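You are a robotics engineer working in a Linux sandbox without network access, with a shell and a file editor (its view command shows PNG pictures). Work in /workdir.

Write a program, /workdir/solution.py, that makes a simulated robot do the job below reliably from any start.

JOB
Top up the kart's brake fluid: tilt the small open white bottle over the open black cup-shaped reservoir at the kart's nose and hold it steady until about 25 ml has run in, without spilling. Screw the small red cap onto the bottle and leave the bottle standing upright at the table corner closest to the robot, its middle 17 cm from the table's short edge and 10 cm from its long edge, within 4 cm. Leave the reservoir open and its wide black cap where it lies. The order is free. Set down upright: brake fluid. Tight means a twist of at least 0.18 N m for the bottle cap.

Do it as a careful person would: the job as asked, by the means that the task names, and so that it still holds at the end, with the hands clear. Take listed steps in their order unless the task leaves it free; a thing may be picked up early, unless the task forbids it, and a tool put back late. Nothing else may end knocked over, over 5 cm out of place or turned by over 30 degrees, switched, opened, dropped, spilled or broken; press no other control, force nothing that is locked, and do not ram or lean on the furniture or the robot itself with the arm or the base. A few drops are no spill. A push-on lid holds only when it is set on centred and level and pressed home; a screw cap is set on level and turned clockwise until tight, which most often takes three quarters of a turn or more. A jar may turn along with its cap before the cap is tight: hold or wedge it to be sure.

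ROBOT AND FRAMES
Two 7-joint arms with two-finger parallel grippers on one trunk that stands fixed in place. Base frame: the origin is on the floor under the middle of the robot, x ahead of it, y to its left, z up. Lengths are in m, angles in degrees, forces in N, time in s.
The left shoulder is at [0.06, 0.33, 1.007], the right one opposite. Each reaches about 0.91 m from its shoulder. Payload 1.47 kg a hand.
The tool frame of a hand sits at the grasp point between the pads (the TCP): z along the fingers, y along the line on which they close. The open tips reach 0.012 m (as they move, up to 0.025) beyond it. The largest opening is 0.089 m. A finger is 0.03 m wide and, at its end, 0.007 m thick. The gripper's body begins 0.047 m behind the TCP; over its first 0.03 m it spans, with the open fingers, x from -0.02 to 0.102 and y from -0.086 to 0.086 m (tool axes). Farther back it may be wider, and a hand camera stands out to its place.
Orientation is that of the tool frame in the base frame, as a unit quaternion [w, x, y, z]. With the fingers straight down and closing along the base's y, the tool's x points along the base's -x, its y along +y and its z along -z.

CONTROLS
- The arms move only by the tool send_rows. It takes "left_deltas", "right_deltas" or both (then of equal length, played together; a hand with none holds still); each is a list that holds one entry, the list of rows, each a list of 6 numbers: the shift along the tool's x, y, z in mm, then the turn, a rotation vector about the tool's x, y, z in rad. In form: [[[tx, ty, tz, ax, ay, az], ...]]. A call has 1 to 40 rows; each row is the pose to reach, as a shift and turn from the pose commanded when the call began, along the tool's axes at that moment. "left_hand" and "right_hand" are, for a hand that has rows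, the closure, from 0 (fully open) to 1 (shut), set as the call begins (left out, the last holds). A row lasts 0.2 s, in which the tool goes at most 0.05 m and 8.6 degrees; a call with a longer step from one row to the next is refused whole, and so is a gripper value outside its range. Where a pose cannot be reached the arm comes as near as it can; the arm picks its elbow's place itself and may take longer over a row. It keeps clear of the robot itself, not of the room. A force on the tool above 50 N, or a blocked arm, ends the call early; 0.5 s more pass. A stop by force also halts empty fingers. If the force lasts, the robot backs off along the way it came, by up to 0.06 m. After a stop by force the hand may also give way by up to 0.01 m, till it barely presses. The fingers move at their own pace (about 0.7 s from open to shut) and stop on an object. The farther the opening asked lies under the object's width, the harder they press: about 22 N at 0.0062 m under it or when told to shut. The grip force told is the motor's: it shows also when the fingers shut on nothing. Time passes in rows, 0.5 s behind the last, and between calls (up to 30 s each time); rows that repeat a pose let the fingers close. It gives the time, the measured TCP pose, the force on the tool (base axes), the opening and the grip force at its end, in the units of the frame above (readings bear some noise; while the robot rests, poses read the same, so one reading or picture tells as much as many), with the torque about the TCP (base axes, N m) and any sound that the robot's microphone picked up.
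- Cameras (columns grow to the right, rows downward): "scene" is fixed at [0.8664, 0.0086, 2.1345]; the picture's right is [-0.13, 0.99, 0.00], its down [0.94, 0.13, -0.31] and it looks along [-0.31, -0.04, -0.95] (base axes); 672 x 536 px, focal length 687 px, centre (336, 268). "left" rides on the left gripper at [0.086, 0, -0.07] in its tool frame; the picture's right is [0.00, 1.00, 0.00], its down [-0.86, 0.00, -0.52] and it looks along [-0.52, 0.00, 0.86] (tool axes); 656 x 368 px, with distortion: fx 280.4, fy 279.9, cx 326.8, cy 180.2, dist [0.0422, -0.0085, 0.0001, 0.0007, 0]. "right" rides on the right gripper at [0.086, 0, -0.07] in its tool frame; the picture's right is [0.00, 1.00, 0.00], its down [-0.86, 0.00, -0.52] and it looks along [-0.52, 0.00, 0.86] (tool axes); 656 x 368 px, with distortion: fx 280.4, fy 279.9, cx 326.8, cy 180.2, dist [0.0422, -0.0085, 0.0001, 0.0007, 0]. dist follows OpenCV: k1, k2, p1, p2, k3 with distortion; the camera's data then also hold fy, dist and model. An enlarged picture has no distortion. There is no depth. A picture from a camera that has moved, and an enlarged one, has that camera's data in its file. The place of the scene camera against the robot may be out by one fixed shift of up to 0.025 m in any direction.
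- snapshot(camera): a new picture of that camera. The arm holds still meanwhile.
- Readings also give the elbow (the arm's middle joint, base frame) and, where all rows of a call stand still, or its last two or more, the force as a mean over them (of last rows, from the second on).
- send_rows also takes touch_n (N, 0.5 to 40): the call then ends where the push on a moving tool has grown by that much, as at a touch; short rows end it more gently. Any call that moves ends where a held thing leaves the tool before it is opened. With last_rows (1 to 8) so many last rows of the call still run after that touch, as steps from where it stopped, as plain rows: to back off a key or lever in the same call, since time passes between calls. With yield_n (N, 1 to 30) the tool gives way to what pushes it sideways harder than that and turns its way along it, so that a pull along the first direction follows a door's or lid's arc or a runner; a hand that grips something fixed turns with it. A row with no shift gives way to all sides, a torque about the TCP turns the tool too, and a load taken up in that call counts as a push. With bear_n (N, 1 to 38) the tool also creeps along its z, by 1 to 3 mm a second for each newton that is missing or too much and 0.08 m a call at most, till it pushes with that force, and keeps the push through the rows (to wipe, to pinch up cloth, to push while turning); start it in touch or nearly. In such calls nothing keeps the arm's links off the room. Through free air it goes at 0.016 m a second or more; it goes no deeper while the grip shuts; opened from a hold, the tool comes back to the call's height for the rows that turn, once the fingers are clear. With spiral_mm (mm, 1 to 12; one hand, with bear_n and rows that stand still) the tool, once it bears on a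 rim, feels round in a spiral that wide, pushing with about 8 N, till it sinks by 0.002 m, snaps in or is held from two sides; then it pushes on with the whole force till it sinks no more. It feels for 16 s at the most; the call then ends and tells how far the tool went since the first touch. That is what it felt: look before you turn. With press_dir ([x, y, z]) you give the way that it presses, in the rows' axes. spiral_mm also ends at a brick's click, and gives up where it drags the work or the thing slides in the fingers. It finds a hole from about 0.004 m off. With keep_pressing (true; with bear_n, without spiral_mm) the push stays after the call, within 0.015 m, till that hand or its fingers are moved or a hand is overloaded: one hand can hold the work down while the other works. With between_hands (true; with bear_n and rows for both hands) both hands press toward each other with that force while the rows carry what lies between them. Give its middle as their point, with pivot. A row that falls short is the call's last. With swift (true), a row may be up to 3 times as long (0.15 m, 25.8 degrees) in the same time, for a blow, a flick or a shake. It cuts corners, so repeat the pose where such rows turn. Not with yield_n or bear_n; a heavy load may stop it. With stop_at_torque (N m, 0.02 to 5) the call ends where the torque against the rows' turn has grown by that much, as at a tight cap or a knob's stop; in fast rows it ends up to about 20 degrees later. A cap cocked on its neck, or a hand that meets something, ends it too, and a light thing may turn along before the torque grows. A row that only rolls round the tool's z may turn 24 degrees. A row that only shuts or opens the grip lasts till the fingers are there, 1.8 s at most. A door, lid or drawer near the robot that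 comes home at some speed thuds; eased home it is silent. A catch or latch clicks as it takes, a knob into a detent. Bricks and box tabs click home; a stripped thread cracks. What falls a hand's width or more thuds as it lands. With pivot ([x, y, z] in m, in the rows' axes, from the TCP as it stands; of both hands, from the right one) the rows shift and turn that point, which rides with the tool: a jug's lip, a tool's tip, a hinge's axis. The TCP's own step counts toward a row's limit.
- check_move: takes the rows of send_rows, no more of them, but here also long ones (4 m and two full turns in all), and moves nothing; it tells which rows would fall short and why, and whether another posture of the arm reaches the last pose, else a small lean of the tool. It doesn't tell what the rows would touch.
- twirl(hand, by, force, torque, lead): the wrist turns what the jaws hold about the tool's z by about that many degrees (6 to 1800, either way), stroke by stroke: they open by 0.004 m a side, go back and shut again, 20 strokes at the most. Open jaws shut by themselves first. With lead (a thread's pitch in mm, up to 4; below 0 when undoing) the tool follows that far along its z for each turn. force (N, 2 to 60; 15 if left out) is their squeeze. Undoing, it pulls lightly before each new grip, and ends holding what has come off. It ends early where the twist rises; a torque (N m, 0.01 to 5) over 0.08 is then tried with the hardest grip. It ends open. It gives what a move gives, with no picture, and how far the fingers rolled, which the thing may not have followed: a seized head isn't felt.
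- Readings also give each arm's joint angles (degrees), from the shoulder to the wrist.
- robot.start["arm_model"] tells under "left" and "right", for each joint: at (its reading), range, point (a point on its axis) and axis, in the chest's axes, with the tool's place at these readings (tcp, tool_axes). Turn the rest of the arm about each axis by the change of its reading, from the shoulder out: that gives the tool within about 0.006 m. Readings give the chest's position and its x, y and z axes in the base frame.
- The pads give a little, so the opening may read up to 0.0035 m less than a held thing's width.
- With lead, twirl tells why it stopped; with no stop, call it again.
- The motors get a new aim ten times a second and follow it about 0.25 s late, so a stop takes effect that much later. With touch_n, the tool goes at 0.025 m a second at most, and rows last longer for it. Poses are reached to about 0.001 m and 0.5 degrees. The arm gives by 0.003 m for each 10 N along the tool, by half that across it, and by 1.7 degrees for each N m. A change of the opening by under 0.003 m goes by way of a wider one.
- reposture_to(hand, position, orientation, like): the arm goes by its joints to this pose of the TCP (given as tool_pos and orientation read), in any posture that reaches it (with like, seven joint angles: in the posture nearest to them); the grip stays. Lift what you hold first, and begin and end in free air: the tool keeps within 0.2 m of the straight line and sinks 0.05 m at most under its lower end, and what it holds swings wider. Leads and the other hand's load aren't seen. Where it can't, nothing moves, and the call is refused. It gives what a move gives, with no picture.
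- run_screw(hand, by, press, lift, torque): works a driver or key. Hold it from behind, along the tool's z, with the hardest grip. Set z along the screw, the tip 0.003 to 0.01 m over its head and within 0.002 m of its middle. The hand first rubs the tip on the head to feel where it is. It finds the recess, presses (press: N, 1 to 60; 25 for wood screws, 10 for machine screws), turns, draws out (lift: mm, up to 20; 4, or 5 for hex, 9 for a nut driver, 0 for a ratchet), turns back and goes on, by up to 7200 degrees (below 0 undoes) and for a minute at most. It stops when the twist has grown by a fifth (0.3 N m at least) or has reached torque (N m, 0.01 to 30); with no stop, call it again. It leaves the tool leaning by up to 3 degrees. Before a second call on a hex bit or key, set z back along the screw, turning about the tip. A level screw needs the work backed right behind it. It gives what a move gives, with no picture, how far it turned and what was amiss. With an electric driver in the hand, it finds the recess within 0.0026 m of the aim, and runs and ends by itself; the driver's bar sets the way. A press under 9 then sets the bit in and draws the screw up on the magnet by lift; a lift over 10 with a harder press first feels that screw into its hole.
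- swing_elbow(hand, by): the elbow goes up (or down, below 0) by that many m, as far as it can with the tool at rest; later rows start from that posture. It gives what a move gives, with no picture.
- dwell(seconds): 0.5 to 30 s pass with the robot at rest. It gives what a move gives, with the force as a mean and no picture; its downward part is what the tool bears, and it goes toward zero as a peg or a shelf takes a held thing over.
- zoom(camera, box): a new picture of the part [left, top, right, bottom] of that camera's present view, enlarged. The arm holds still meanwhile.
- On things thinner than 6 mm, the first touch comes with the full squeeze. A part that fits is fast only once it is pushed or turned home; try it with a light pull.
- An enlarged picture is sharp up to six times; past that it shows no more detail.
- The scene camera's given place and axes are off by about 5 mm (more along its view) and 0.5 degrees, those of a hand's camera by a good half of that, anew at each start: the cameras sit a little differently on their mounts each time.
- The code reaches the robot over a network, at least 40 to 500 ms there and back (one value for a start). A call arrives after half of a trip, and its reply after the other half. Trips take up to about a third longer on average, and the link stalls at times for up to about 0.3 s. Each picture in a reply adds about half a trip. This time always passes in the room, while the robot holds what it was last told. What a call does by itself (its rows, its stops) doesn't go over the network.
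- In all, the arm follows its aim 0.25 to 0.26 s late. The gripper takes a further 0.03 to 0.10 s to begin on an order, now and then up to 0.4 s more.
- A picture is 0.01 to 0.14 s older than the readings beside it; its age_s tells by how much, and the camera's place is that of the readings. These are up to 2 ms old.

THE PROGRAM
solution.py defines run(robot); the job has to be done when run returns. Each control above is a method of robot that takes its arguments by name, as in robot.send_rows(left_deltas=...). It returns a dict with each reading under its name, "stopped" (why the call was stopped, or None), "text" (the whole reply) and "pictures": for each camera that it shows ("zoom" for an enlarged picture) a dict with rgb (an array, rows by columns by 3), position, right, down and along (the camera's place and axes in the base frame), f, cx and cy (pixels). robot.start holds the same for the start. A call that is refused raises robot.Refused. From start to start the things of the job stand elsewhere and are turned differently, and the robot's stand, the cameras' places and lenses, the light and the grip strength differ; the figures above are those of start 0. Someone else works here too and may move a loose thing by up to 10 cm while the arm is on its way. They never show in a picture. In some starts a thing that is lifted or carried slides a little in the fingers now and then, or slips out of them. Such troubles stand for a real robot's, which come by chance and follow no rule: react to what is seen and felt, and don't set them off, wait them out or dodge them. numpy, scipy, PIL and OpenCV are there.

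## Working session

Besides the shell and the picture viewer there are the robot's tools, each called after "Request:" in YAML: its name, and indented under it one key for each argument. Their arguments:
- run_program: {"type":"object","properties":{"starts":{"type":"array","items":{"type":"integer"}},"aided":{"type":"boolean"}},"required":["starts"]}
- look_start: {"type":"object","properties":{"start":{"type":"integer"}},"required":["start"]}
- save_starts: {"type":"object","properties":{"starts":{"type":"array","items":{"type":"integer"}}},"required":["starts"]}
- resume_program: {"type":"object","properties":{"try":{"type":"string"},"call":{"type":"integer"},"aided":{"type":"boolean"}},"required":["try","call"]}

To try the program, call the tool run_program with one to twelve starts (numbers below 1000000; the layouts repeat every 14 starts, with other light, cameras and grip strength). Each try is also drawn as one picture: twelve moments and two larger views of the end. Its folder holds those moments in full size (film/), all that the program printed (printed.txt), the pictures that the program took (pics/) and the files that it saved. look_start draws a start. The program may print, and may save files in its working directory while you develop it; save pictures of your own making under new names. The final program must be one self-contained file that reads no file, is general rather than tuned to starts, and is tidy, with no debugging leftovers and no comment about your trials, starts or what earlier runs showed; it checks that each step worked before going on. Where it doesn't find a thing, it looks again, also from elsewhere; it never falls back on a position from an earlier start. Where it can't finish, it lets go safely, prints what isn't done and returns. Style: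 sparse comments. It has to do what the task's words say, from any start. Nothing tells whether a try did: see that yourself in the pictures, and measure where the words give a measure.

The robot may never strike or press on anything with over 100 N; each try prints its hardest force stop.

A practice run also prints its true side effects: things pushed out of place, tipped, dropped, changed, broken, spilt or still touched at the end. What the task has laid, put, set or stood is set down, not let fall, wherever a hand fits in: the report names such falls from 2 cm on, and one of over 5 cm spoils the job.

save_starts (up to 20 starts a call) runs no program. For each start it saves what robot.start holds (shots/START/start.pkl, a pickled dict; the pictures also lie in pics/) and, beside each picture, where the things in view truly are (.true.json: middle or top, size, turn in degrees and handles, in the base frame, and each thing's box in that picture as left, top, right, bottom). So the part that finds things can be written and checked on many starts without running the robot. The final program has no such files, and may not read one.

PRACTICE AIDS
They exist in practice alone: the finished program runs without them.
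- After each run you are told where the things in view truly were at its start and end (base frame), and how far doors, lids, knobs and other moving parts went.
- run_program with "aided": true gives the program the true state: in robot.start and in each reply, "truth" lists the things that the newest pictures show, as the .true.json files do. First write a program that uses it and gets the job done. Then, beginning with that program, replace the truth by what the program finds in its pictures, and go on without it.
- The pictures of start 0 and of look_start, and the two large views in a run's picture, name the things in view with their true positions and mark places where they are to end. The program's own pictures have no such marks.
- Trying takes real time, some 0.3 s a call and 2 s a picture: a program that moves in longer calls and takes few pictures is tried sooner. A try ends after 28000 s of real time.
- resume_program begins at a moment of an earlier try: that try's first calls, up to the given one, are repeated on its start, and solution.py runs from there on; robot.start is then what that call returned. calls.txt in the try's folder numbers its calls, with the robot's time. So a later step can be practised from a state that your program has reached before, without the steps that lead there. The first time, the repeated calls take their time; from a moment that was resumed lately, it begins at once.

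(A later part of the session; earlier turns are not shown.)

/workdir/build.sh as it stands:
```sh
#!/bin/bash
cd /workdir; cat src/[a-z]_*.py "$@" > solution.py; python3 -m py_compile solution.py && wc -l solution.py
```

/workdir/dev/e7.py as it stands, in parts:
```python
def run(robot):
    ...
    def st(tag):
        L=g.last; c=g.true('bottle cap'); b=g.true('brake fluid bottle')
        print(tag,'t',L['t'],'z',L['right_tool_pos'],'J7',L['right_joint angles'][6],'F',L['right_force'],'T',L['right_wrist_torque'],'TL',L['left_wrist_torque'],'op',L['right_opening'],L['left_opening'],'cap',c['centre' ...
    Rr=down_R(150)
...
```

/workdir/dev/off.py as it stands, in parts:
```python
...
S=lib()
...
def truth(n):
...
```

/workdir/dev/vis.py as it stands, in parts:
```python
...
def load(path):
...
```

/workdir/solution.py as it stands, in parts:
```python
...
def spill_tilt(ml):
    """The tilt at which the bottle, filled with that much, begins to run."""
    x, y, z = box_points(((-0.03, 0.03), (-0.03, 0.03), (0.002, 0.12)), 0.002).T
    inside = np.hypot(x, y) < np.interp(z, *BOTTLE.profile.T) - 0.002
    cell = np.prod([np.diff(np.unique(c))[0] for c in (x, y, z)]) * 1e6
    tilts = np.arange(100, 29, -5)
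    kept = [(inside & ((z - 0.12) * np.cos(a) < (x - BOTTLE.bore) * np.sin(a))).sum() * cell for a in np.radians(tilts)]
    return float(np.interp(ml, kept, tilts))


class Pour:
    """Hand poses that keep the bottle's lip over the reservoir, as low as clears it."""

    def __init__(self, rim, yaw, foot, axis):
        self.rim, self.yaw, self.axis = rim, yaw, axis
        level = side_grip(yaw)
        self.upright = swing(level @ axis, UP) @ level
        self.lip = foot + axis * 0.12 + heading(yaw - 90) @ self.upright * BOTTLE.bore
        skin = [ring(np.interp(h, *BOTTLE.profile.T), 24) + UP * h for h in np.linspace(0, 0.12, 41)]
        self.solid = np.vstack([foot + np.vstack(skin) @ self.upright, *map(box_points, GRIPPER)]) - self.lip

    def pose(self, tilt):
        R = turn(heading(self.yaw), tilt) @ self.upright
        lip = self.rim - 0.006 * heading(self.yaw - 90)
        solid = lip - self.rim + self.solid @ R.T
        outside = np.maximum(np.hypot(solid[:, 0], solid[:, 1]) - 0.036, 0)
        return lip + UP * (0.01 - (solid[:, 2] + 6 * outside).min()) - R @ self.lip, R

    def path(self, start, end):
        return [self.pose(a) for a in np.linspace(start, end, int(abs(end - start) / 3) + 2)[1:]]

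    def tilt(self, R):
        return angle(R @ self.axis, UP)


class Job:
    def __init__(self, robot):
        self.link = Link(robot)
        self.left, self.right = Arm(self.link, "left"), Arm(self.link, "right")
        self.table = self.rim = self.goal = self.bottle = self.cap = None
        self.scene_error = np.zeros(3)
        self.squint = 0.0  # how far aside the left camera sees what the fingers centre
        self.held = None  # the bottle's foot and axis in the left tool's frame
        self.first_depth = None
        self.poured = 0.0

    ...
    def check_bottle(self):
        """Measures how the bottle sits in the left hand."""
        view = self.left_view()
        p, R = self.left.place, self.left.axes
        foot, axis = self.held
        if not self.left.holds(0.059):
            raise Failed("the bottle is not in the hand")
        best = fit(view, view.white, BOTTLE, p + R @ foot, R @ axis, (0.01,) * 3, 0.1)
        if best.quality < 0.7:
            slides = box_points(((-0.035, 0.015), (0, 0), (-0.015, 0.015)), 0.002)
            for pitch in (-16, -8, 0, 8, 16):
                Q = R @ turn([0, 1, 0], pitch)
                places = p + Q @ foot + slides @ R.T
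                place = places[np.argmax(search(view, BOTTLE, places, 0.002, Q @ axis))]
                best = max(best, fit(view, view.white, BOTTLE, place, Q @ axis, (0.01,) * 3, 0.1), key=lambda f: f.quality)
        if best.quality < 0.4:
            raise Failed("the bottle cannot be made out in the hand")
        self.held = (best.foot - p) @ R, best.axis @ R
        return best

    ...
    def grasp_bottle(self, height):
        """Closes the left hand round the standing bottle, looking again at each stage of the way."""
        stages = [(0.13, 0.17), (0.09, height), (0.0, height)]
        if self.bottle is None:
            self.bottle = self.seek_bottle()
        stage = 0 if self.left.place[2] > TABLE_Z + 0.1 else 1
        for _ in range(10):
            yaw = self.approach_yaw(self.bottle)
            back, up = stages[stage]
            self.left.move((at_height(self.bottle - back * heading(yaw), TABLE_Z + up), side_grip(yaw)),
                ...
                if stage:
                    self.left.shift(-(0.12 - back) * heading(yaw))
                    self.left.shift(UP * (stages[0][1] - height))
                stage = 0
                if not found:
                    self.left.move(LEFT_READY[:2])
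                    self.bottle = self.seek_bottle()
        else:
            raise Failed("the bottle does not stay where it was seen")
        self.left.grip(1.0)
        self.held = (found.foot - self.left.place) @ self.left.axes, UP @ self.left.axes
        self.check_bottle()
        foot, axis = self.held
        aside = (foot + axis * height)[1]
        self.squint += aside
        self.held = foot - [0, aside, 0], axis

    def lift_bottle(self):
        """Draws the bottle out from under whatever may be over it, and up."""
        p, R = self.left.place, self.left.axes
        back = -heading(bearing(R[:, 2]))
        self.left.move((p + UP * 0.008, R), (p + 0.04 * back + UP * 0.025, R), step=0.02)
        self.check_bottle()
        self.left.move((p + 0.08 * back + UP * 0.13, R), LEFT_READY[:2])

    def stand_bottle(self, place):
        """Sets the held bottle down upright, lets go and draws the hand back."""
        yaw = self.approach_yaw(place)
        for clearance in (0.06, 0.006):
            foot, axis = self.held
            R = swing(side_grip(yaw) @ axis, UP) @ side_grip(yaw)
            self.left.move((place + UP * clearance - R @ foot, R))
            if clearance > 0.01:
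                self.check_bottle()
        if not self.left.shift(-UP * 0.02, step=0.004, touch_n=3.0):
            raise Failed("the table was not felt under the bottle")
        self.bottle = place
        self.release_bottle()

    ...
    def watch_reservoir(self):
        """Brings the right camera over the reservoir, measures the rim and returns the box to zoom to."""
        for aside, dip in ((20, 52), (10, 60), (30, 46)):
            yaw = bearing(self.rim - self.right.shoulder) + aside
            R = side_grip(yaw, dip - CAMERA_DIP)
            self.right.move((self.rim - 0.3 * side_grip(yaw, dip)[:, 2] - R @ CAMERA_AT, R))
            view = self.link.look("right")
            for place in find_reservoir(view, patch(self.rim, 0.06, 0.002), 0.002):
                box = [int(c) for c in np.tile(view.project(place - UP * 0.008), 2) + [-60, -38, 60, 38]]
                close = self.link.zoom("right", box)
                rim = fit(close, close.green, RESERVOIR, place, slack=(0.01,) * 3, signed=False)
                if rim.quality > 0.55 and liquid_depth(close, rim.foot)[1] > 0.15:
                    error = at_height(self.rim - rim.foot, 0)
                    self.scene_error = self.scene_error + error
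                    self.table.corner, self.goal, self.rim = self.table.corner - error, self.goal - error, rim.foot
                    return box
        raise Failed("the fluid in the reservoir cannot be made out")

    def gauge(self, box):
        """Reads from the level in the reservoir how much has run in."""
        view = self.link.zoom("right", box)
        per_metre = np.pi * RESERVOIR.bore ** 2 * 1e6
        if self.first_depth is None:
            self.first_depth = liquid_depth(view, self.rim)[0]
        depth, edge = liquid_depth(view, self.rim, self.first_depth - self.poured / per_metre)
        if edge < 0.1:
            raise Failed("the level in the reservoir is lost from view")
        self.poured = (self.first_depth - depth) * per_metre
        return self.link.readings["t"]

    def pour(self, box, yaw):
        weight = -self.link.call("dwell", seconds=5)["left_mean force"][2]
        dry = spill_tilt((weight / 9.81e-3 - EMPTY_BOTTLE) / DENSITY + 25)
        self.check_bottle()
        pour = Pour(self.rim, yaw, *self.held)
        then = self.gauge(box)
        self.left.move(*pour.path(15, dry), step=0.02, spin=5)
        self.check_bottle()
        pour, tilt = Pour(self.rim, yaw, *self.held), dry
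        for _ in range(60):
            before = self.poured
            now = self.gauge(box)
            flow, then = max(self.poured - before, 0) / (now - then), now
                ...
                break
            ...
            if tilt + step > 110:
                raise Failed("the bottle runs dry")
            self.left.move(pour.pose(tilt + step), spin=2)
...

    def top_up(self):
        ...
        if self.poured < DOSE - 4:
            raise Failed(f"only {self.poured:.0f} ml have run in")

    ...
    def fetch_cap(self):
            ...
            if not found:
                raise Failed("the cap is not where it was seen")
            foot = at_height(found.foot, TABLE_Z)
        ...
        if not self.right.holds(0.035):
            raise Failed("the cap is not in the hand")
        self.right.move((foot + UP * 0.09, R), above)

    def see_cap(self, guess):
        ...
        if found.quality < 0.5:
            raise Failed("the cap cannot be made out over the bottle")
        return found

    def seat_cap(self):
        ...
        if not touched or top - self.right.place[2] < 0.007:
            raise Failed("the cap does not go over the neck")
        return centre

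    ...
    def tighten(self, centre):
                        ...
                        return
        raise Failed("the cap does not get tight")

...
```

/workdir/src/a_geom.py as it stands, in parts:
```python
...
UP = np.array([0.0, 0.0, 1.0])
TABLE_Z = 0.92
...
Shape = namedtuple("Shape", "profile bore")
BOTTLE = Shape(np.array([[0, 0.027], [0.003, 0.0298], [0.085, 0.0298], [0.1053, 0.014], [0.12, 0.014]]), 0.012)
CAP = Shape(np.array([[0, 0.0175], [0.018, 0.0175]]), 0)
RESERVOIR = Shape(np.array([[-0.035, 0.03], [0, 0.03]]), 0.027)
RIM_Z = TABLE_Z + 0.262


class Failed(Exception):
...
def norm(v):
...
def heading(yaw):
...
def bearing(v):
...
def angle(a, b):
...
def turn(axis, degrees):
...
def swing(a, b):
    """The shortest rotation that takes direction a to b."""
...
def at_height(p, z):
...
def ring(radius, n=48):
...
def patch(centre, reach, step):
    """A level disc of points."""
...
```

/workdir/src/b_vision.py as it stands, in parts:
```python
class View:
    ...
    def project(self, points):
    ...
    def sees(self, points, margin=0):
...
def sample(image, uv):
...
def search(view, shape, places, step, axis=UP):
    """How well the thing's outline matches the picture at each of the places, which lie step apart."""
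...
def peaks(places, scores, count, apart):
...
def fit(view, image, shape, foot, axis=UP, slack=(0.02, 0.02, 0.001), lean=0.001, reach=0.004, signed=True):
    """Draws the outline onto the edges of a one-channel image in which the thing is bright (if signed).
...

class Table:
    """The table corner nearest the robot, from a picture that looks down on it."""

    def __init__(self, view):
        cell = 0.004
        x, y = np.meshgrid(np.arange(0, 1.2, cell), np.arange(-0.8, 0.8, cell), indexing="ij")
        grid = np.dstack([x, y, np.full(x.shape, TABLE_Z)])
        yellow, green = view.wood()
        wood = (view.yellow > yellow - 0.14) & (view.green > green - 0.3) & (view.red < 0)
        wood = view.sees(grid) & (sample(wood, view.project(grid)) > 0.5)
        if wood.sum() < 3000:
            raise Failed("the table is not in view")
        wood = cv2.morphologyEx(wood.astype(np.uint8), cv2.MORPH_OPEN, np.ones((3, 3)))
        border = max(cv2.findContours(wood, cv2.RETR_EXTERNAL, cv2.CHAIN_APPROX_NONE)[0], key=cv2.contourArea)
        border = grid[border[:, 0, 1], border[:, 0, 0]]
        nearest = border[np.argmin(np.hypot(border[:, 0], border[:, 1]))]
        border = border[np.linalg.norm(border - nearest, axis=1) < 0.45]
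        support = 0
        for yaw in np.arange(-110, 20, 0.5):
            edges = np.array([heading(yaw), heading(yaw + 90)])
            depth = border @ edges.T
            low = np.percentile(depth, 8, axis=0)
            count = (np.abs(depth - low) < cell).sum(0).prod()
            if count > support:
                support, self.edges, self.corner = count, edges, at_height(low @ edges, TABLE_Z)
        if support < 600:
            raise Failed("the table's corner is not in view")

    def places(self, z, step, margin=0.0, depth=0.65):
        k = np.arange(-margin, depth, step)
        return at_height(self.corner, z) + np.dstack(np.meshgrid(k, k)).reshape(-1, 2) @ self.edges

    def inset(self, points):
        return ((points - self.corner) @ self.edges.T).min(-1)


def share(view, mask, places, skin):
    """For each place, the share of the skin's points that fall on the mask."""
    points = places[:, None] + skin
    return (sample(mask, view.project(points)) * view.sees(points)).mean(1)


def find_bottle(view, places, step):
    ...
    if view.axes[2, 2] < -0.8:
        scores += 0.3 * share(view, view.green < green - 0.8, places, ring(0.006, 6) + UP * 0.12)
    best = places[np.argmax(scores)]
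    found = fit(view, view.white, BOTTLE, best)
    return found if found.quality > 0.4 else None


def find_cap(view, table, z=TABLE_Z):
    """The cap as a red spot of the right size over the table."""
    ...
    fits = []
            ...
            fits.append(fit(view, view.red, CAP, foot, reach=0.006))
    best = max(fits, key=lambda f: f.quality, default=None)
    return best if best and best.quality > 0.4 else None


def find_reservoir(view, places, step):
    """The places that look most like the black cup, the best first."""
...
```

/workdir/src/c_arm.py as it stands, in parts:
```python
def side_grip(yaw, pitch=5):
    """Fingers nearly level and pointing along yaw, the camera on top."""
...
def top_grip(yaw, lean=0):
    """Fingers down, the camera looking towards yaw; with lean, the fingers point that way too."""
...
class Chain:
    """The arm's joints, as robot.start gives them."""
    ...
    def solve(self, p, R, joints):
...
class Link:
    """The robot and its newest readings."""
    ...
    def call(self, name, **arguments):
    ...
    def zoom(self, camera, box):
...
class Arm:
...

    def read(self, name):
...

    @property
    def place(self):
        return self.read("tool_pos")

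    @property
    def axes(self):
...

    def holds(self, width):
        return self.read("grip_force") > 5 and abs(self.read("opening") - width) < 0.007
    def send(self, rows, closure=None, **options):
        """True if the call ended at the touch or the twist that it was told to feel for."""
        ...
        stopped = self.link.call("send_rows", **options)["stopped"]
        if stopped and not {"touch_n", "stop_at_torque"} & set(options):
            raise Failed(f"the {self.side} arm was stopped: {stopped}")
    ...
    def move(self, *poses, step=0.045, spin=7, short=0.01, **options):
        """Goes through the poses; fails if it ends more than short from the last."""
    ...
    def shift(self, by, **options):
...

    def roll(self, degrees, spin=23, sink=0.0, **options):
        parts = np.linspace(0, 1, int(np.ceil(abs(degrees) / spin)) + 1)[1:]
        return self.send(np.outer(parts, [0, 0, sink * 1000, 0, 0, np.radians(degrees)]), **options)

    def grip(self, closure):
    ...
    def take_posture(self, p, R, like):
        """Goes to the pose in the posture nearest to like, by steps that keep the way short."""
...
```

View /workdir/view/m.png

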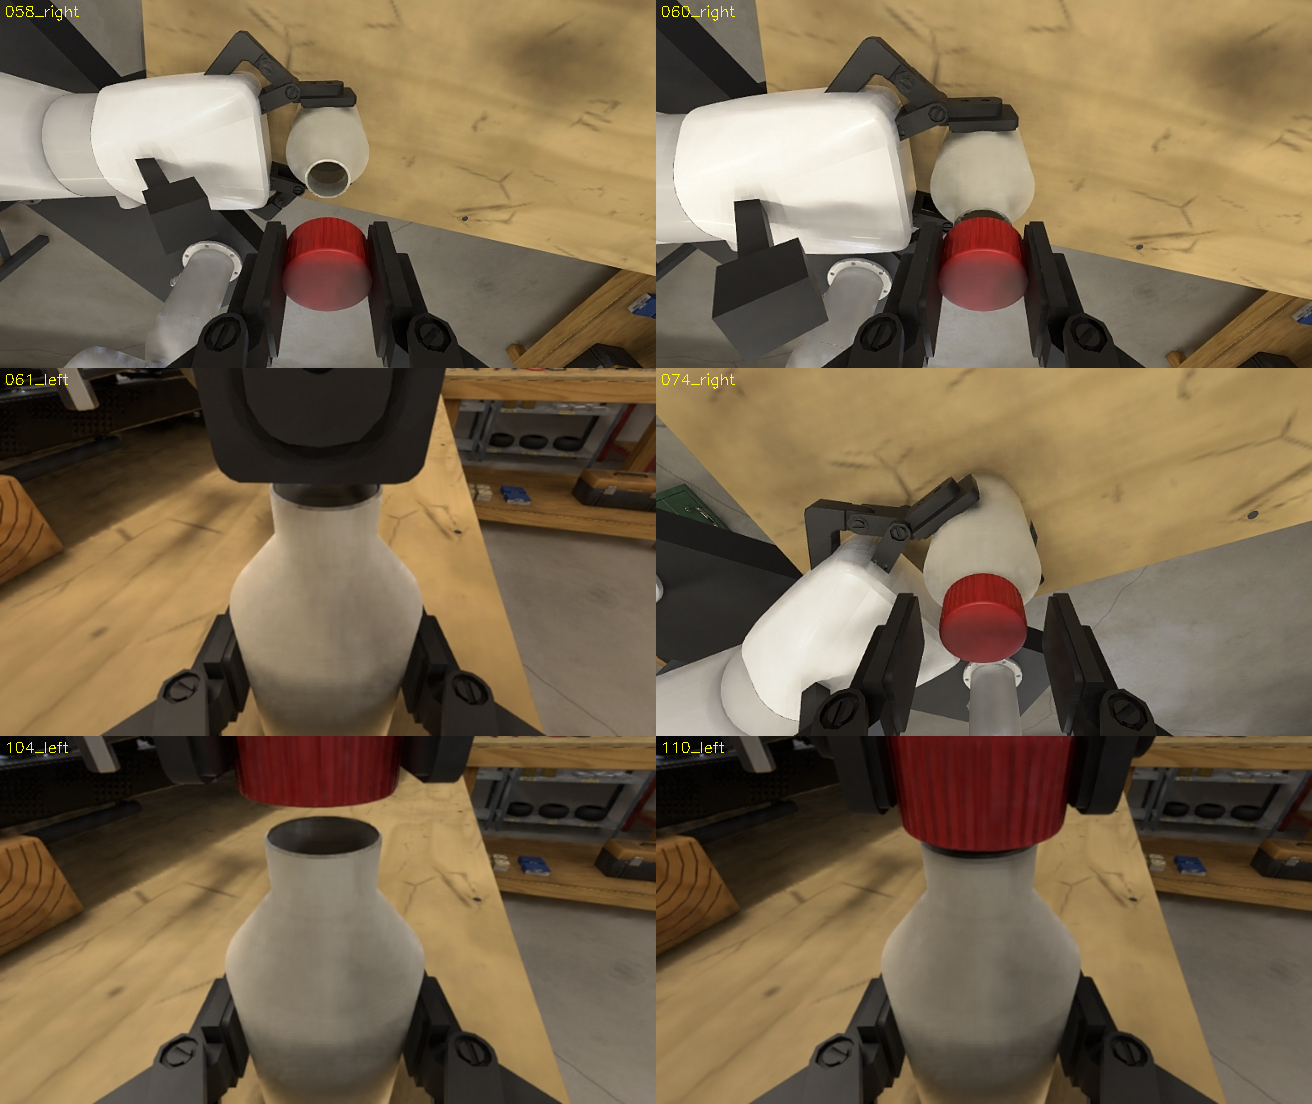

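```bash
cd /workdir && python3 - <<'E'
import re
p='src/a_geom.py'; s=open(p).read()
s=s.replace("CAP = Shape(np.array([[0, 0.0175], [0.018, 0.0175]]), 0)","CAP = Shape(np.array([[0, 0.0171], [0.018, 0.0171]]), 0)")
s=s.replace("RIM_Z = TABLE_Z + 0.262\n","RIM_Z = TABLE_Z + 0.262\nBOTTLE_HEIGHT, BOTTLE_WIDTH, CAP_WIDTH = 0.12, 0.059, 0.035\n")
open(p,'w').write(s)

p='src/b_vision.py'; s=open(p).read()
s=s.replace('''    best = places[np.argmax(scores)]
    found = fit(view, view.white, BOTTLE, best)
    return found if found.quality > 0.4 else None
''','''    return best_fit(fit(view, view.white, BOTTLE, place) for place in peaks(places, scores, 5, 0.008))
''')
s=s.replace('''    best = max(fits, key=lambda f: f.quality, default=None)
    return best if best and best.quality > 0.4 else None
''','''    return best_fit(fits)
''')
s=s.replace('''class Table:''','''def best_fit(fits):
    """The first of the fits that is beyond doubt, else the best; None if all are poor."""
    best = None
    for found in fits:
        if found.quality > 0.72:
            return found
        if found.quality > (best.quality if best else 0.45):
            best = found
    return best


class Table:''')
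s=s.replace("ring(0.006, 6) + UP * 0.12)","ring(0.006, 6) + UP * BOTTLE_HEIGHT)")
open(p,'w').write(s)

p='src/c_arm.py'; s=open(p).read()
s=s.replace('''        if stopped and not {"touch_n", "stop_at_torque"} & set(options):''','''        if stopped and "asked" not in stopped:''')
s=s.replace('''    def roll(self, degrees, spin=23, sink=0.0, **options):
        parts = np.linspace(0, 1, int(np.ceil(abs(degrees) / spin)) + 1)[1:]
        return self.send(np.outer(parts, [0, 0, sink * 1000, 0, 0, np.radians(degrees)]), **options)
''','''    def settle(self, p, R):
        """Goes to the pose and takes out what the joints' friction leaves over."""
        for _ in range(3):
            self.move((p, R))
            if norm(self.place - p) < 0.0005:
                break

    def roll(self, degrees, spin=23, shift=(0, 0, 0), **options):
        parts = np.linspace(0, 1, int(abs(degrees) / spin) + 2)[1:]
        return self.send(np.outer(parts, np.r_[1000 * (shift @ self.axes), 0, 0, np.radians(degrees)]), **options)
''')
s=s.replace('''    def holds(self, width):''','''    @property
    def wrist(self):
        return self.read("joint angles")[6]

    def holds(self, width):''')
open(p,'w').write(s)
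E
cat > src/d_job.py <<'E'


DOSE = 25.0  # ml
AFTER_RUN = 3.0  # ml that are still on their way when the bottle tilts back
EMPTY_BOTTLE = 30.0  # g
DENSITY = 1.05  # g/ml
GOAL_FROM_SHORT_EDGE, GOAL_FROM_LONG_EDGE = 0.17, 0.10
TIGHT, TWIST = 0.18, 0.4  # N m: what counts as tight, and what to aim for
CAP_GRIP = 0.028  # TCP over the cap's foot
CAP_SINK = 0.012  # how far the cap drops over the neck before the thread takes it
CAP_CLEAR = 0.35  # closure that clears the cap
THREAD_PITCH = 0.004

# Poses in free air, some with joint angles that suit the work that follows.
LEFT_READY = (np.array([0.44, 0.04, 1.2]), side_grip(0), [14, -21, 27, 125, -100, 33, 115])
LEFT_ASIDE = (np.array([0.44, 0.3, 1.26]), side_grip(22))
RIGHT_LEVEL = (np.array([0.42, -0.36, 1.32]), side_grip(50, 21), [-40, -30, 10, 110, 65, 80, -70])
RIGHT_DOWN = (np.array([0.42, -0.3, 1.2]), top_grip(-30), [10, -12, 3, 100, 0, 95, -140])
LOOKOUTS = {"left": [(np.array([0.44, 0.04, 1.32]), side_grip(-5, 48)), (LEFT_READY[0], side_grip(-20, 28))],
            "right": [(RIGHT_DOWN[0], top_grip(10)), (np.array([0.45, -0.1, 1.15]), top_grip(-10))]}

CAMERA_AT = np.array([0.086, 0, -0.07])
CAMERA_DIP = 31.2  # degrees towards the fingers

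# The gripper, as boxes in the tool's frame: fingers, links, body, camera.
GRIPPER = [((-0.016, 0.016), (-0.046, 0.046), (-0.03, 0.025)), ((-0.016, 0.016), (-0.062, 0.062), (-0.045, -0.02)),
           ((-0.016, 0.016), (-0.08, 0.08), (-0.08, -0.04)), ((-0.04, 0.04), (-0.052, 0.052), (-0.15, -0.047)),
           ((0.066, 0.118), (-0.023, 0.023), (-0.102, -0.057))]


def box_points(box, step=0.005):
    return np.stack(np.meshgrid(*(np.linspace(a, b, int((b - a) / step) + 2) for a, b in box)), -1).reshape(-1, 3)


def spill_tilt(ml):
    """The tilt at which the bottle, filled with that much, begins to run."""
    x, y, z = box_points(((-0.03, 0.03), (-0.03, 0.03), (0.002, BOTTLE_HEIGHT)), 0.002).T
    inside = np.hypot(x, y) < np.interp(z, *BOTTLE.profile.T) - 0.002
    cell = np.prod([np.diff(np.unique(c))[0] for c in (x, y, z)]) * 1e6
    tilts = np.arange(100, 29, -5)
    kept = [(inside & ((z - BOTTLE_HEIGHT) * np.cos(a) < (x - BOTTLE.bore) * np.sin(a))).sum() * cell
            for a in np.radians(tilts)]
    return float(np.interp(ml, kept, tilts))


class Pour:
    """Hand poses that keep the bottle's lip over the reservoir, as low as clears it."""

    def __init__(self, rim, yaw, foot, axis):
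        self.rim, self.yaw, self.axis = rim, yaw, axis
        level = side_grip(yaw)
        self.upright = swing(level @ axis, UP) @ level
        self.lip = foot + axis * BOTTLE_HEIGHT + heading(yaw - 90) @ self.upright * BOTTLE.bore
        skin = [ring(np.interp(h, *BOTTLE.profile.T), 24) + UP * h for h in np.linspace(0, BOTTLE_HEIGHT, 41)]
        self.solid = np.vstack([foot + np.vstack(skin) @ self.upright, *map(box_points, GRIPPER)]) - self.lip

    def pose(self, tilt):
        R = turn(heading(self.yaw), tilt) @ self.upright
        lip = self.rim - 0.006 * heading(self.yaw - 90)
        solid = lip - self.rim + self.solid @ R.T
        outside = np.maximum(np.hypot(solid[:, 0], solid[:, 1]) - 0.036, 0)
        return lip + UP * (0.01 - (solid[:, 2] + 6 * outside).min()) - R @ self.lip, R

    def path(self, start, end):
        return [self.pose(a) for a in np.linspace(start, end, int(abs(end - start) / 3) + 2)[1:]]

    def tilt(self, R):
        return angle(R @ self.axis, UP)


class Job:
    def __init__(self, robot):
        self.link = Link(robot)
        self.left, self.right = Arm(self.link, "left"), Arm(self.link, "right")
        self.table = self.rim = self.bottle = None
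        self.lengthwise = self.crosswise = None
        self.scene_error = np.zeros(3)
        self.squint = 0.0  # how far aside the left camera sees what the fingers centre
        self.held = None  # the bottle's foot and axis in the left tool's frame
        self.first_depth = None
        self.poured = 0.0
        self.neck_error = None  # the left camera's error against the right hand, known once the cap is on

    def on_table(self, from_short_edge, from_long_edge):
        return self.table.corner + from_short_edge * self.lengthwise + from_long_edge * self.crosswise

    @property
    def goal(self):
        return self.on_table(GOAL_FROM_SHORT_EDGE, GOAL_FROM_LONG_EDGE)

    # Looking

    def look(self, camera):
        view = self.link.look(camera)
        if camera == "scene":
            view.eye = view.eye - self.scene_error
        elif camera == "left":
            view.eye = view.eye - self.left.axes[:, 1] * self.squint
        return view

    def seek(self, thing, arm, find):
        """Looks over the table with the scene camera, then with the hand's from two places."""
        found = find(self.look("scene"))
        for pose in LOOKOUTS[arm.side]:
            if not found:
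                arm.move(pose)
                found = find(self.look(arm.side))
        if not found:
            raise Failed(f"the {thing} is not in view")
        return found

    def survey(self):
        def find(view):
            table = find_table(view)
            cups = table and find_reservoir(view, table.places(RIM_Z, 0.003, 0.06), 0.003)
            return cups and (table, cups[0])

        self.right.take_posture(*RIGHT_LEVEL)
        self.left.take_posture(*LEFT_ASIDE, LEFT_READY[2])
        self.table, self.rim = self.seek("table with the reservoir", self.left, find)
        # The kart lies lengthwise, so the short edge is the one by its nose.
        self.lengthwise, self.crosswise = sorted(self.table.edges, key=lambda edge: edge @ (self.rim - self.table.corner))

    def seek_bottle(self):
        places = self.table.places(TABLE_Z, 0.003, 0.02)
        return at_height(self.seek("bottle", self.left, lambda view: find_bottle(view, places, 0.003)).foot, TABLE_Z)

    def check_bottle(self, view=None):
        """Measures how the bottle sits in the left hand; returns the middle of its mouth."""
        view = view or self.look("left")
        if not self.left.holds(BOTTLE_WIDTH):
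            raise Failed("the bottle is not in the hand")
        p, R = self.left.place, self.left.axes
        foot, axis = self.held

        def guesses():
            yield p + R @ foot, R @ axis
            slides = box_points(((-0.035, 0.015), (0, 0), (-0.015, 0.015)), 0.002) @ R.T
            for pitch in (0, -8, 8, -16, 16):
                Q = R @ turn([0, 1, 0], pitch)
                places = p + Q @ foot + slides
                yield places[np.argmax(search(view, BOTTLE, places, 0.002, Q @ axis))], Q @ axis

        found = best_fit(fit(view, view.white, BOTTLE, *guess, (0.01,) * 3, 0.1) for guess in guesses())
        if not found:
            raise Failed("the bottle cannot be made out in the hand")
        self.held = (found.foot - p) @ R, found.axis @ R
        return found.foot + found.axis * BOTTLE_HEIGHT

    # The bottle

    def approach_yaw(self, foot):
        return bearing(foot - self.left.shoulder) + 24

    def grasp_bottle(self, height):
        """Closes the left hand round the standing bottle, looking again at each stage of the way."""
        stages = [(0.13, 0.17, 0.05), (0.09, height, 0.015), (0.0, height, 0.004)]
        self.bottle, stage = self.seek_bottle(), 0
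        self.left.move(LEFT_READY[:2], closure=0.0)
        for _ in range(12):
            back, up, tolerance = stages[stage]
            yaw = self.approach_yaw(self.bottle)
            self.left.move((at_height(self.bottle - back * heading(yaw), TABLE_Z + up), side_grip(yaw)),
                           step=0.045 if back else 0.025)
            reach, step = (0.13, 0.003) if back else (0.03, 0.002)
            found = find_bottle(self.look("left"), patch(self.bottle, reach, step), step)
            if not found:
                raise Failed("the bottle is not where it was seen")
            moved, self.bottle = norm((found.foot - self.bottle)[:2]), at_height(found.foot, TABLE_Z)
            if moved < tolerance and not back:
                break
            if moved < tolerance:
                stage += 1
            elif stage and moved > 0.015:
                self.back_off()
                stage = 0
        else:
            raise Failed("the bottle does not stay where it was seen")
        self.left.grip(1.0)
        self.held = (found.foot - self.left.place) @ self.left.axes, UP @ self.left.axes
        self.check_bottle()
        foot, axis = self.held
        aside = (foot + axis * height)[1]
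        self.squint += aside
        self.held = foot - [0, aside, 0], axis

    def back_off(self):
        """Draws the open left hand back from the bottle, and up."""
        p, R = self.left.place, self.left.axes
        ahead = heading(bearing(R[:, 2]))
        p = p - ahead * np.clip(0.12 - (self.bottle - p) @ ahead, 0.02, 0.12)
        self.left.move((p, R), (at_height(p, max(p[2], TABLE_Z + 0.18)), R))

    def lift_bottle(self):
        """Draws the bottle out from under whatever may be over it, and up."""
        p, R = self.left.place, self.left.axes
        back = -heading(bearing(R[:, 2]))
        self.left.move((p + UP * 0.008, R), (p + 0.04 * back + UP * 0.025, R), step=0.02)
        self.check_bottle()
        self.left.move((p + 0.08 * back + UP * 0.13, R), LEFT_READY[:2])

    def stand_bottle(self, place):
        """Sets the held bottle down upright and lets go."""
        level = side_grip(self.approach_yaw(place))
        for clearance in (0.06, 0.006):
            self.check_bottle()
            foot, axis = self.held
            R = swing(level @ axis, UP) @ level
            self.left.move((place + UP * clearance - R @ foot, R))
        self.set_down()

    def set_down(self):
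        if not self.left.shift(-UP * 0.035, step=0.004, touch_n=3.0):
            raise Failed("the table was not felt under the bottle")
        self.release_bottle()

    def release_bottle(self):
        self.left.grip(0.0)
        self.bottle = at_height(self.left.place, TABLE_Z)
        self.back_off()

    # Pouring

    def watch_reservoir(self):
        """Brings the right camera over the reservoir, measures the rim and returns the box to zoom to."""
        for aside, dip in ((20, 52), (10, 60), (30, 46)):
            yaw = bearing(self.rim - self.right.shoulder) + aside
            R = side_grip(yaw, dip - CAMERA_DIP)
            self.right.move((self.rim - 0.3 * side_grip(yaw, dip)[:, 2] - R @ CAMERA_AT, R))
            view = self.look("right")
            for place in find_reservoir(view, patch(self.rim, 0.06, 0.002), 0.002):
                box = [int(c) for c in np.tile(view.project(place - UP * 0.008), 2) + [-60, -38, 60, 38]]
                close = self.link.zoom("right", box)
                rim = fit(close, close.green, RESERVOIR, place, slack=(0.01,) * 3, signed=False)
                depth, edge = liquid_depth(close, rim.foot)
                if rim.quality > 0.55 and edge > 0.15:
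                    error = at_height(self.rim - rim.foot, 0)
                    self.scene_error = self.scene_error + error
                    self.table.corner, self.rim = self.table.corner - error, rim.foot
                    self.first_depth = self.first_depth or depth
                    return box
        raise Failed("the fluid in the reservoir cannot be made out")

    def gauge(self, box):
        """Reads from the level in the reservoir how much has run in; returns the time."""
        per_metre = np.pi * RESERVOIR.bore ** 2 * 1e6
        depth, edge = liquid_depth(self.link.zoom("right", box), self.rim, self.first_depth - self.poured / per_metre)
        if edge < 0.1:
            raise Failed("the level in the reservoir is lost from view")
        self.poured = (self.first_depth - depth) * per_metre
        return self.link.readings["t"]

    def follow_slide(self, pour):
        """Plans the pour anew if the bottle has slid in the fingers."""
        self.check_bottle()
        fresh = Pour(self.rim, pour.yaw, *self.held)
        return fresh if norm(fresh.lip - pour.lip) > 0.004 else pour

    def pour(self, box, yaw):
        weight = -self.link.call("dwell", seconds=5)["left_mean force"][2]
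        tilt = spill_tilt((weight / 9.81e-3 - EMPTY_BOTTLE) / DENSITY + 25)
        self.check_bottle()
        if self.held[0][0] < -0.074:
            raise Failed("the bottle has slid too far down in the fingers")
        pour = Pour(self.rim, yaw, *self.held)
        then = self.gauge(box)
        try:
            self.left.move(*pour.path(15, tilt), step=0.02, spin=5)
            for _ in range(60):
                pour = self.follow_slide(pour)
                before, now = self.poured, self.gauge(box)
                flow, then = max(self.poured - before, 0) / (now - then), now
                if self.poured + 1.5 * flow + AFTER_RUN > DOSE:
                    break
                tilt += np.clip((DOSE - self.poured - 3.5 * flow) / 14, 0, 1.2)
                if tilt > 110:
                    raise Failed("the bottle runs dry")
                self.left.move(pour.pose(tilt), spin=2)
        finally:
            tilt = pour.tilt(self.left.axes)
            if tilt > 25:
                self.left.move(*pour.path(tilt, tilt - 10), spin=7)
                self.link.call("dwell", seconds=1)
                self.left.move(*pour.path(tilt - 10, 15), step=0.02, spin=5)

    def top_up(self):
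        if self.poured > DOSE - 4:
            return
        self.right.take_posture(*RIGHT_LEVEL)
        self.grasp_bottle(0.056)
        self.lift_bottle()
        yaw = bearing(self.rim - self.left.shoulder) + 27
        before = (self.rim - 0.13 * heading(yaw) + UP * 0.1, side_grip(yaw))
        beside = (self.rim + 0.1 * heading(yaw + 100) + UP * 0.1, side_grip(yaw))
        self.left.move(before, beside)
        try:
            box = self.watch_reservoir()
            for _ in range(2):
                if self.poured < DOSE - 4:
                    self.pour(box, yaw)
                    self.left.move(beside)
                    self.gauge(box)
        finally:
            self.left.move(beside)
            self.right.move(RIGHT_LEVEL[:2])
            self.left.move(before, LEFT_READY[:2])
        if self.poured < DOSE - 4:
            raise Failed(f"only {self.poured:.0f} ml have run in")
        self.stand_bottle(self.goal)

    # The cap

    def cap_grip(self, foot):
        """The right hand's axes for taking the cap there, clear of the bottle and the kart."""
        away = foot - self.right.shoulder
        lean = np.degrees(max(norm(away[:2]) - 0.615, 0) / 0.3)
        hand = np.vstack([box_points(box, 0.02) for box in GRIPPER[1:]])

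        def clearance(R):
            points = foot + UP * CAP_GRIP + hand @ R.T
            low = points[points[:, 2] < TABLE_Z + BOTTLE_HEIGHT + 0.02]
            return min(np.hypot(*(low - self.bottle)[:, :2].T).min() - 0.03,
                       ((self.rim - points) @ self.crosswise).min() - 0.09, 0.025)

        grips = [turn(heading(bearing(away) - 90), lean) @ top_grip(bearing(away) - by) for by in range(15, 180, 20)]
        return max(grips, key=clearance), lean

    def pick_cap(self):
        """Takes the cap from above, looking again at each stage of the way; returns the hand's lean."""
        stages = [(0.08, 0.17, 0.03), (0.02, 0.085, 0.01), (0.0, 0.05, 0.004)]
        foot, stage = at_height(self.seek("cap", self.right, lambda view: find_cap(view, self.table)).foot, TABLE_Z), 0
        for _ in range(12):
            back, up, tolerance = stages[stage]
            if stage == 0:
                R, lean = self.cap_grip(foot)
                home = heading(bearing(self.right.shoulder - foot))
                above = (foot + back * home + UP * up, R)
            self.right.move((foot + back * home + UP * up, R), closure=CAP_CLEAR)
            found = find_cap(self.look("right"), self.table)
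            if not found:
                raise Failed("the cap is not where it was seen")
            moved, foot = norm((found.foot - foot)[:2]), at_height(found.foot, TABLE_Z)
            if moved < tolerance and not back:
                break
            if moved < tolerance:
                stage += 1
            elif stage and moved > 0.015:
                self.right.move(above)
                stage = 0
        else:
            raise Failed("the cap does not stay where it was seen")
        self.right.move((foot + UP * 0.009 - R[:, 2] * (CAP_GRIP - 0.009), R), step=0.015)
        self.right.grip(1.0)
        if not self.right.holds(CAP_WIDTH):
            raise Failed("the cap is not in the hand")
        self.cap_axis = UP @ self.right.axes
        self.right.move((foot + UP * 0.05, R), (foot + 0.02 * home + UP * 0.085, R), above)
        return lean

    def lay_cap_down(self):
        """Sets the held cap on a free spot of the table, well within reach."""
        self.left.move(LEFT_ASIDE)
        spot = self.on_table(0.06, 0.23)
        R = self.cap_grip(spot)[0]
        R = swing(R @ self.cap_axis, UP) @ R
        foot = -UP * 0.009 + R[:, 2] * (CAP_GRIP - 0.009)
        self.right.move((spot + UP * 0.14 - foot, R), (spot + UP * 0.02 - foot, R))
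        self.right.shift(-UP * 0.03, step=0.004, touch_n=3.0)
        self.right.grip(CAP_CLEAR)
        self.right.shift(UP * 0.12)

    def fetch_cap(self):
        self.left.move(LEFT_READY[:2], LEFT_ASIDE)
        self.right.take_posture(*RIGHT_DOWN)
        if self.right.holds(CAP_WIDTH):
            self.lay_cap_down()
            self.right.move(RIGHT_DOWN[:2])
        if self.pick_cap() > 7:
            self.lay_cap_down()
            self.right.move(RIGHT_DOWN[:2])
            self.pick_cap()
        self.right.move(RIGHT_DOWN[:2])

    def see_cap(self, view, foot, axis):
        guesses = (foot + UP * rise for rise in (0, -0.005, 0.005, -0.01))
        found = best_fit(fit(view, view.red, CAP, guess, axis, (0.01,) * 3, 0.05, 0.007) for guess in guesses)
        if not found:
            raise Failed("the cap cannot be made out over the bottle")
        return found

    def seat_cap(self):
        """Lowers the held cap over the neck of the held bottle."""
        neck = self.check_bottle()
        ahead = heading(bearing(self.left.axes[:, 2]))
        R = top_grip(bearing(ahead))
        R = swing(R @ self.cap_axis, UP) @ R
        inside = -UP * 0.009 + R[:, 2] * (CAP_GRIP - 0.009)
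        self.right.move((neck + UP * 0.05 - inside, R), (neck + UP * 0.011 - inside, R))
        # Seen at two opposite rolls, the cap tells its place in the fingers from the camera's own error.
        first = self.see_cap(self.look("left"), self.right.place + inside, UP).foot - self.right.place
        for quarter in (1, 2):
            Q = turn(UP, -90 * quarter)
            self.right.move((neck + UP * 0.011 - Q @ inside, Q @ R))
        cap = self.see_cap(self.look("left"), self.right.place + Q @ inside, UP)
        error = at_height(cap.foot - self.right.place + first, 0) / 2
        # The left camera is least sure of distance, so further tries vary that.
        for further in (0, 0.0015, -0.0015, 0.003, -0.003):
            for _ in range(4):
                level = swing(cap.axis, UP) if angle(cap.axis, UP) > 2 else np.eye(3)
                aim = neck + UP * 0.003 + further * ahead
                if angle(cap.axis, UP) <= 2 and norm((aim - cap.foot) * [1, 1, 0.3]) < 0.0005:
                    break
                self.right.move((aim + level @ (self.right.place - cap.foot), level @ self.right.axes))
                view = self.look("left")
                neck, cap = self.check_bottle(view), self.see_cap(view, aim, level @ cap.axis)
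            hover = self.right.place
            self.right.shift(-UP * 0.022, step=0.004, touch_n=4.0)
            if hover[2] - self.right.place[2] - (cap.foot - neck)[2] > 0.6 * CAP_SINK:
                self.neck_error = error - at_height(cap.foot + self.right.place - hover - neck, 0)
                return
            self.right.move((hover, self.right.axes))
        raise Failed("the cap does not go over the neck")

    def regrip_cap(self):
        """Takes the cap on the bottle anew, centred and with the wrist turned far back."""
        self.right.grip(CAP_CLEAR)
        spot = at_height(self.check_bottle() - self.neck_error, TABLE_Z + BOTTLE_HEIGHT - CAP_SINK + CAP_GRIP)
        self.right.move((spot + UP * 0.03, swing(self.right.axes[:, 2], -UP) @ self.right.axes))
        self.right.roll(-160 - self.right.wrist)
        R = swing(self.right.axes[:, 2], -UP) @ self.right.axes
        self.right.move((spot + UP * 0.02, R))
        self.right.settle(spot, R)
        self.right.grip(1.0)
        if not self.right.holds(CAP_WIDTH):
            raise Failed("the cap is not between the fingers")

    def screw(self, degrees, spin, **options):
        """Turns the cap along its thread, giving way to any side force."""
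        give = at_height(self.right.read("force"), 0) * 3e-4
        return self.right.roll(degrees, spin, give - UP * THREAD_PITCH * degrees / 360, **options)

    def tighten(self):
        for _ in range(4):
            self.regrip_cap()
            self.right.shift(-UP * 0.001)
            while self.right.wrist < 130:
                if self.screw(min(50, 140 - self.right.wrist), 8, stop_at_torque=0.14):
                    twists = []
                    while len(twists) < 10 and self.right.wrist < 168 and max(twists, default=0) < TWIST:
                        self.screw(4, 2)
                        twists.append(self.right.read("wrist_torque")[2])
                    if twists and twists[-1] > TIGHT + 0.06:
                        return
        raise Failed("the cap does not get tight")

    def check_cap(self):
        view = self.look("left")
        neck = self.check_bottle(view)
        axis = self.left.axes @ self.held[1]
        cap = self.see_cap(view, neck - axis * 0.015, axis)
        if (neck - cap.foot) @ axis < CAP_SINK or angle(cap.axis, axis) > 6:
            raise Failed("the cap is not home on the neck")

    def close_bottle(self):
        if self.neck_error is None:
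            self.fetch_cap()
        self.grasp_bottle(0.052)
        if self.neck_error is None:
            self.seat_cap()
        self.tighten()
        self.clear_right()
        self.check_cap()
        self.release_bottle()

    # The whole

    def put_away(self):
        """Makes sure that the bottle stands at the corner."""
        for _ in range(3):
            found = find_bottle(self.look("left"), patch(self.goal, 0.13, 0.003), 0.003)
            if found and norm((found.foot - self.goal)[:2]) < 0.015:
                return
            self.grasp_bottle(0.056)
            self.lift_bottle()
            self.stand_bottle(self.goal)
        raise Failed("the bottle does not stay at the corner")

    def clear_right(self):
        if self.neck_error is not None or not self.right.holds(CAP_WIDTH):
            self.right.grip(CAP_CLEAR)
        if self.right.axes[2, 2] > -0.8:
            self.right.move(RIGHT_LEVEL[:2])
            return
        self.right.shift(UP * 0.035)
        p = self.right.place
        self.right.move((at_height(p + 0.2 * (RIGHT_DOWN[0] - p), max(p[2], TABLE_Z + 0.19)), self.right.axes))
        self.right.take_posture(*RIGHT_DOWN)

    def clear_left(self):
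        if not self.left.holds(BOTTLE_WIDTH):
            if self.bottle is not None and self.left.place[2] < TABLE_Z + 0.16:
                self.left.grip(0.0)
                self.back_off()
        elif self.left.place[2] < TABLE_Z + 0.085:
            self.set_down()
        else:
            self.left.move((at_height(self.left.place, max(self.left.place[2], TABLE_Z + 0.19)), self.left.axes))
            self.stand_bottle(self.goal)
        self.left.move(LEFT_READY[:2], LEFT_ASIDE)

    def attempt(self, step, tries):
        """After each failure, sets the bottle down and brings both hands into free air."""
        for _ in range(tries):
            try:
                step()
                return True
            except (Failed, ValueError) as why:
                print(f"{step.__name__}: {why}")
            for clear in (self.clear_right, self.clear_left):
                try:
                    clear()
                except (Failed, ValueError) as why:
                    print(f"{clear.__name__}: {why}")
        return False


def run(robot):
    job = Job(robot)
    steps = [(job.survey, "finding the table and the reservoir"), (job.top_up, "topping up the reservoir"),
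             (job.close_bottle, "screwing the cap on"), (job.put_away, "standing the bottle at the corner")]
    while steps and job.attempt(steps[0][0], 5):
        steps.pop(0)
    if steps and job.right.holds(CAP_WIDTH):
        job.attempt(job.lay_cap_down, 1)
    print("Not done: " + ", ".join(name for _, name in steps) if steps else f"Done: {job.poured:.0f} ml have run in.")
E
python3 - <<'E'
p='/workdir/src/b_vision.py'; s=open(p).read()
a=s.index('class Table:'); b=s.index('def share(')
s=s[:a]+'''class Table:
    """The table corner nearest the robot, and the directions of the two edges that meet there."""

    def __init__(self, corner, edges):
        self.corner, self.edges = corner, edges

    def places(self, z, step, margin=0.0, depth=0.65):
        k = np.arange(-margin, depth, step)
        return at_height(self.corner, z) + np.dstack(np.meshgrid(k, k)).reshape(-1, 2) @ self.edges

    def inset(self, points):
        return ((points - self.corner) @ self.edges.T).min(-1)


def find_table(view):
    cell = 0.004
    x, y = np.meshgrid(np.arange(0, 1.2, cell), np.arange(-0.8, 0.8, cell), indexing="ij")
    grid = np.dstack([x, y, np.full(x.shape, TABLE_Z)])
    yellow, green = view.wood()
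    wood = (view.yellow > yellow - 0.14) & (view.green > green - 0.3) & (view.red < 0)
    wood = view.sees(grid) & (sample(wood, view.project(grid)) > 0.5)
    wood = cv2.morphologyEx(wood.astype(np.uint8), cv2.MORPH_OPEN, np.ones((3, 3)))
    if wood.sum() < 3000:
        return None
    border = max(cv2.findContours(wood, cv2.RETR_EXTERNAL, cv2.CHAIN_APPROX_NONE)[0], key=cv2.contourArea)
    border = grid[border[:, 0, 1], border[:, 0, 0]]
    nearest = border[np.argmin(np.hypot(border[:, 0], border[:, 1]))]
    border = border[np.linalg.norm(border - nearest, axis=1) < 0.45]
    table, support = None, 600
    for yaw in np.arange(-110, 20, 0.5):
        edges = np.array([heading(yaw), heading(yaw + 90)])
        depth = border @ edges.T
        low = np.percentile(depth, 8, axis=0)
        count = (np.abs(depth - low) < cell).sum(0).prod()
        if count > support:
            table, support = Table(at_height(low @ edges, TABLE_Z), edges), count
    return table


'''+s[b:]
open(p,'w').write(s)
p='/workdir/src/d_job.py'; s=open(p).read()
s=s.replace("        self.neck_error = None  #","        self.cap_axis = None  # in the right tool's frame\n        self.neck_error = None  #")
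open(p,'w').write(s)
E
cat > dev/trace.py <<'E'


# ---- development only ----
import time as _time, traceback as _tb
np.set_printoptions(precision=4, suppress=True, linewidth=220)
_call = Link.call
_N = [0]
def _traced(self, name, **a):
    r = _call(self, name, **a); _N[0] += 1; L = self.readings
    who = [f.name for f in _tb.extract_stack()[:-1] if f.name in vars(Job) and f.name != "look"][-1:]
    side = a.get("hand") or ("left" if "left_deltas" in a else "right" if "right_deltas" in a else None)
    s = f"{_N[0]} t{L['t']} {''.join(who)} {name[:4]} {a.get('camera', '')}"
    if side:
        s += f"{side[0].upper()} {L[side+'_tool_pos']} q{[round(x) for x in L[side+'_joint angles']]} F{L[side+'_force']} T{L[side+'_wrist_torque']} op{L[side+'_opening']}/{L[side+'_grip_force']}"
    odd = [l for l in r['text'].split('\n') if l and not l.startswith(('left_', 'right_', 't:', 'chest', 'stopped', 'truth', 'every row')) and 'joints allow' not in l and 'times;' not in l and l != 'taken']
    if r.get("stopped"): s += f" STOP[{r['stopped'][:110]}]"
    if odd: s += f" TEXT{odd}"
    if "truth" in r and (name == "snapshot" or who == ["screw"]):
        s += " TRUE " + "; ".join(f"{t['name'][-6:]} {t['centre']} y{t['yaw']} t{t['tilt']}" for t in r["truth"] if t["name"] in ("brake fluid bottle", "bottle cap"))
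    print(s)
    return r
Link.call = _traced
def _short(r):
    if isinstance(r, Fit): return f"foot {r.foot} axis {r.axis[:2]} q{r.quality:.2f}"
    if isinstance(r, Table): return f"corner {r.corner} yaw {bearing(r.edges[0]):.1f}"
    if isinstance(r, tuple) and np.ndim(r[0]) == 0: return " ".join(f"{x:.4f}" for x in r)
    return r
def _show(owner, name, more=None):
    f = vars(owner)[name] if isinstance(owner, type) else owner[name]
    def g(*a, **k):
        t = _time.process_time(); r = f(*a, **k)
        print("    ", name, "->", _short(r), more(*a) if more else "", f"({_time.process_time()-t:.1f}s)")
        return r
    g.__name__ = name
    setattr(owner, name, g) if isinstance(owner, type) else owner.__setitem__(name, g)
_best = best_fit
_Q = [0]
def best_fit(fits):
    r = _best(fits); _Q[0] = r.quality if r else 0
    return r
for _n in ("find_table", "find_bottle", "find_cap", "find_reservoir", "spill_tilt"): _show(globals(), _n)
_depth = liquid_depth
_E = [0]
def liquid_depth(*a):
    r = _depth(*a); _E[0] = r[1]
    return r
_show(Job, "check_bottle", lambda j, *a: f"held {j.held[0]} {j.held[1]} q{_Q[0]:.2f}")
_show(Job, "see_cap"); _show(Job, "seat_cap", lambda j: f"neck_error {j.neck_error}")
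_show(Job, "watch_reservoir", lambda j: f"rim {j.rim} err {j.scene_error} goal {j.goal} depth {j.first_depth:.4f} edge {_E[0]:.2f}")
_show(Job, "gauge", lambda j, *a: f"POURED {j.poured:.1f} tilt {angle(j.left.axes @ j.held[1], UP):.1f} edge {_E[0]:.2f}")
E
./build.sh dev/trace.py; cat > dev/t10.py <<'E'
from off import *
s=pickle.load(open('/workdir/shots/1/start.pkl','rb'))
L=S.Chain(s['arm_model']['left'],s['chest position']); R=S.Chain(s['arm_model']['right'],s['chest position'])
print('aside',L.solve(*S.LEFT_ASIDE,S.LEFT_READY[2]))
for p in S.LOOKOUTS['left']: print(L.solve(*p,S.LEFT_READY[2]))
for p in S.LOOKOUTS['right']: print(R.solve(*p,S.RIGHT_DOWN[2]))
class Rb: start=s
j=S.Job(Rb())
for n in range(14):
    T=truth(n); j.table=S.Table(T['C'],np.array([S.heading(-45),S.heading(45)])); j.lengthwise,j.crosswise=j.table.edges; j.rim=T['R']; j.bottle=j.goal
    Rm,lean=j.cap_grip(T['K']); foot=T['K']; home=S.heading(S.bearing(j.right.shoulder-foot))
    print(n,round(S.norm((foot-j.right.shoulder)[:2]),3),'lean',round(lean,1),'z',Rm[:,2],'yaw',round(S.bearing(-Rm[:,0])),[None if (q:=R.solve(foot+b*home+S.UP*u,Rm,S.RIGHT_DOWN[2])) is None else (round(q[3]),round(q[6])) for b,u in ((.08,.17),(.02,.085),(0,.05),(0,.028))])
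E
cd dev && python3 t10.py
```

```text
1077 solution.py
aside [  9.9096 -56.1484   5.7595 148.3109 -79.7223  34.9667  86.7991]
[ 34.9306 -15.8969  11.5272  90.6905 -24.5715  73.1028  42.3878]
[ 38.5528 -33.7542   1.2066 136.9768 -47.0273  23.345   54.6586]
None
[  17.8322   -2.805    12.1838   89.8693    0.5875   92.8705 -139.9735]
0 0.632 lean 3.2 z [ 0.0409  0.0367 -0.9985] yaw 27 [(82, -162), (78, -160), (76, -159), (79, -159)]
1 0.586 lean 0.0 z [-0. -0. -1.] yaw 22 [(90, -164), (88, -162), (87, -161), (89, -161)]
2 0.538 lean 0.0 z [-0. -0. -1.] yaw 21 [(101, -166), (101, -163), (100, -163), (103, -162)]
3 0.538 lean 0.0 z [-0. -0. -1.] yaw 21 [(101, -166), (101, -163), (100, -163), (103, -162)]
4 0.538 lean 0.0 z [-0. -0. -1.] yaw 21 [(101, -166), (101, -163), (100, -163), (103, -162)]
5 0.586 lean 0.0 z [-0. -0. -1.] yaw 22 [(90, -164), (88, -162), (87, -161), (89, -161)]
6 0.596 lean 0.0 z [-0. -0. -1.] yaw 17 [(87, -164), (85, -162), (84, -161), (86, -161)]
7 0.596 lean 0.0 z [-0. -0. -1.] yaw 17 [(87, -164), (85, -162), (84, -161), (86, -161)]
8 0.586 lean 0.0 z [-0. -0. -1.] yaw 22 [(90, -164), (88, -162), (87, -161), (89, -161)]
9 0.645 lean 5.7 z [ 0.0831  0.0539 -0.9951] yaw 18 [(82, -163), (78, -161), (76, -161), (79, -160)]
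10 0.547 lean 0.0 z [-0. -0. -1.] yaw 16 [(99, -165), (99, -164), (98, -163), (100, -163)]
11 0.586 lean 0.0 z [-0. -0. -1.] yaw 22 [(90, -164), (88, -162), (87, -161), (89, -161)]
12 0.586 lean 0.0 z [-0. -0. -1.] yaw 22 [(90, -164), (88, -162), (87, -161), (89, -161)]
13 0.586 lean 0.0 z [-0. -0. -1.] yaw 22 [(90, -164), (88, -162), (87, -161), (89, -161)]
```

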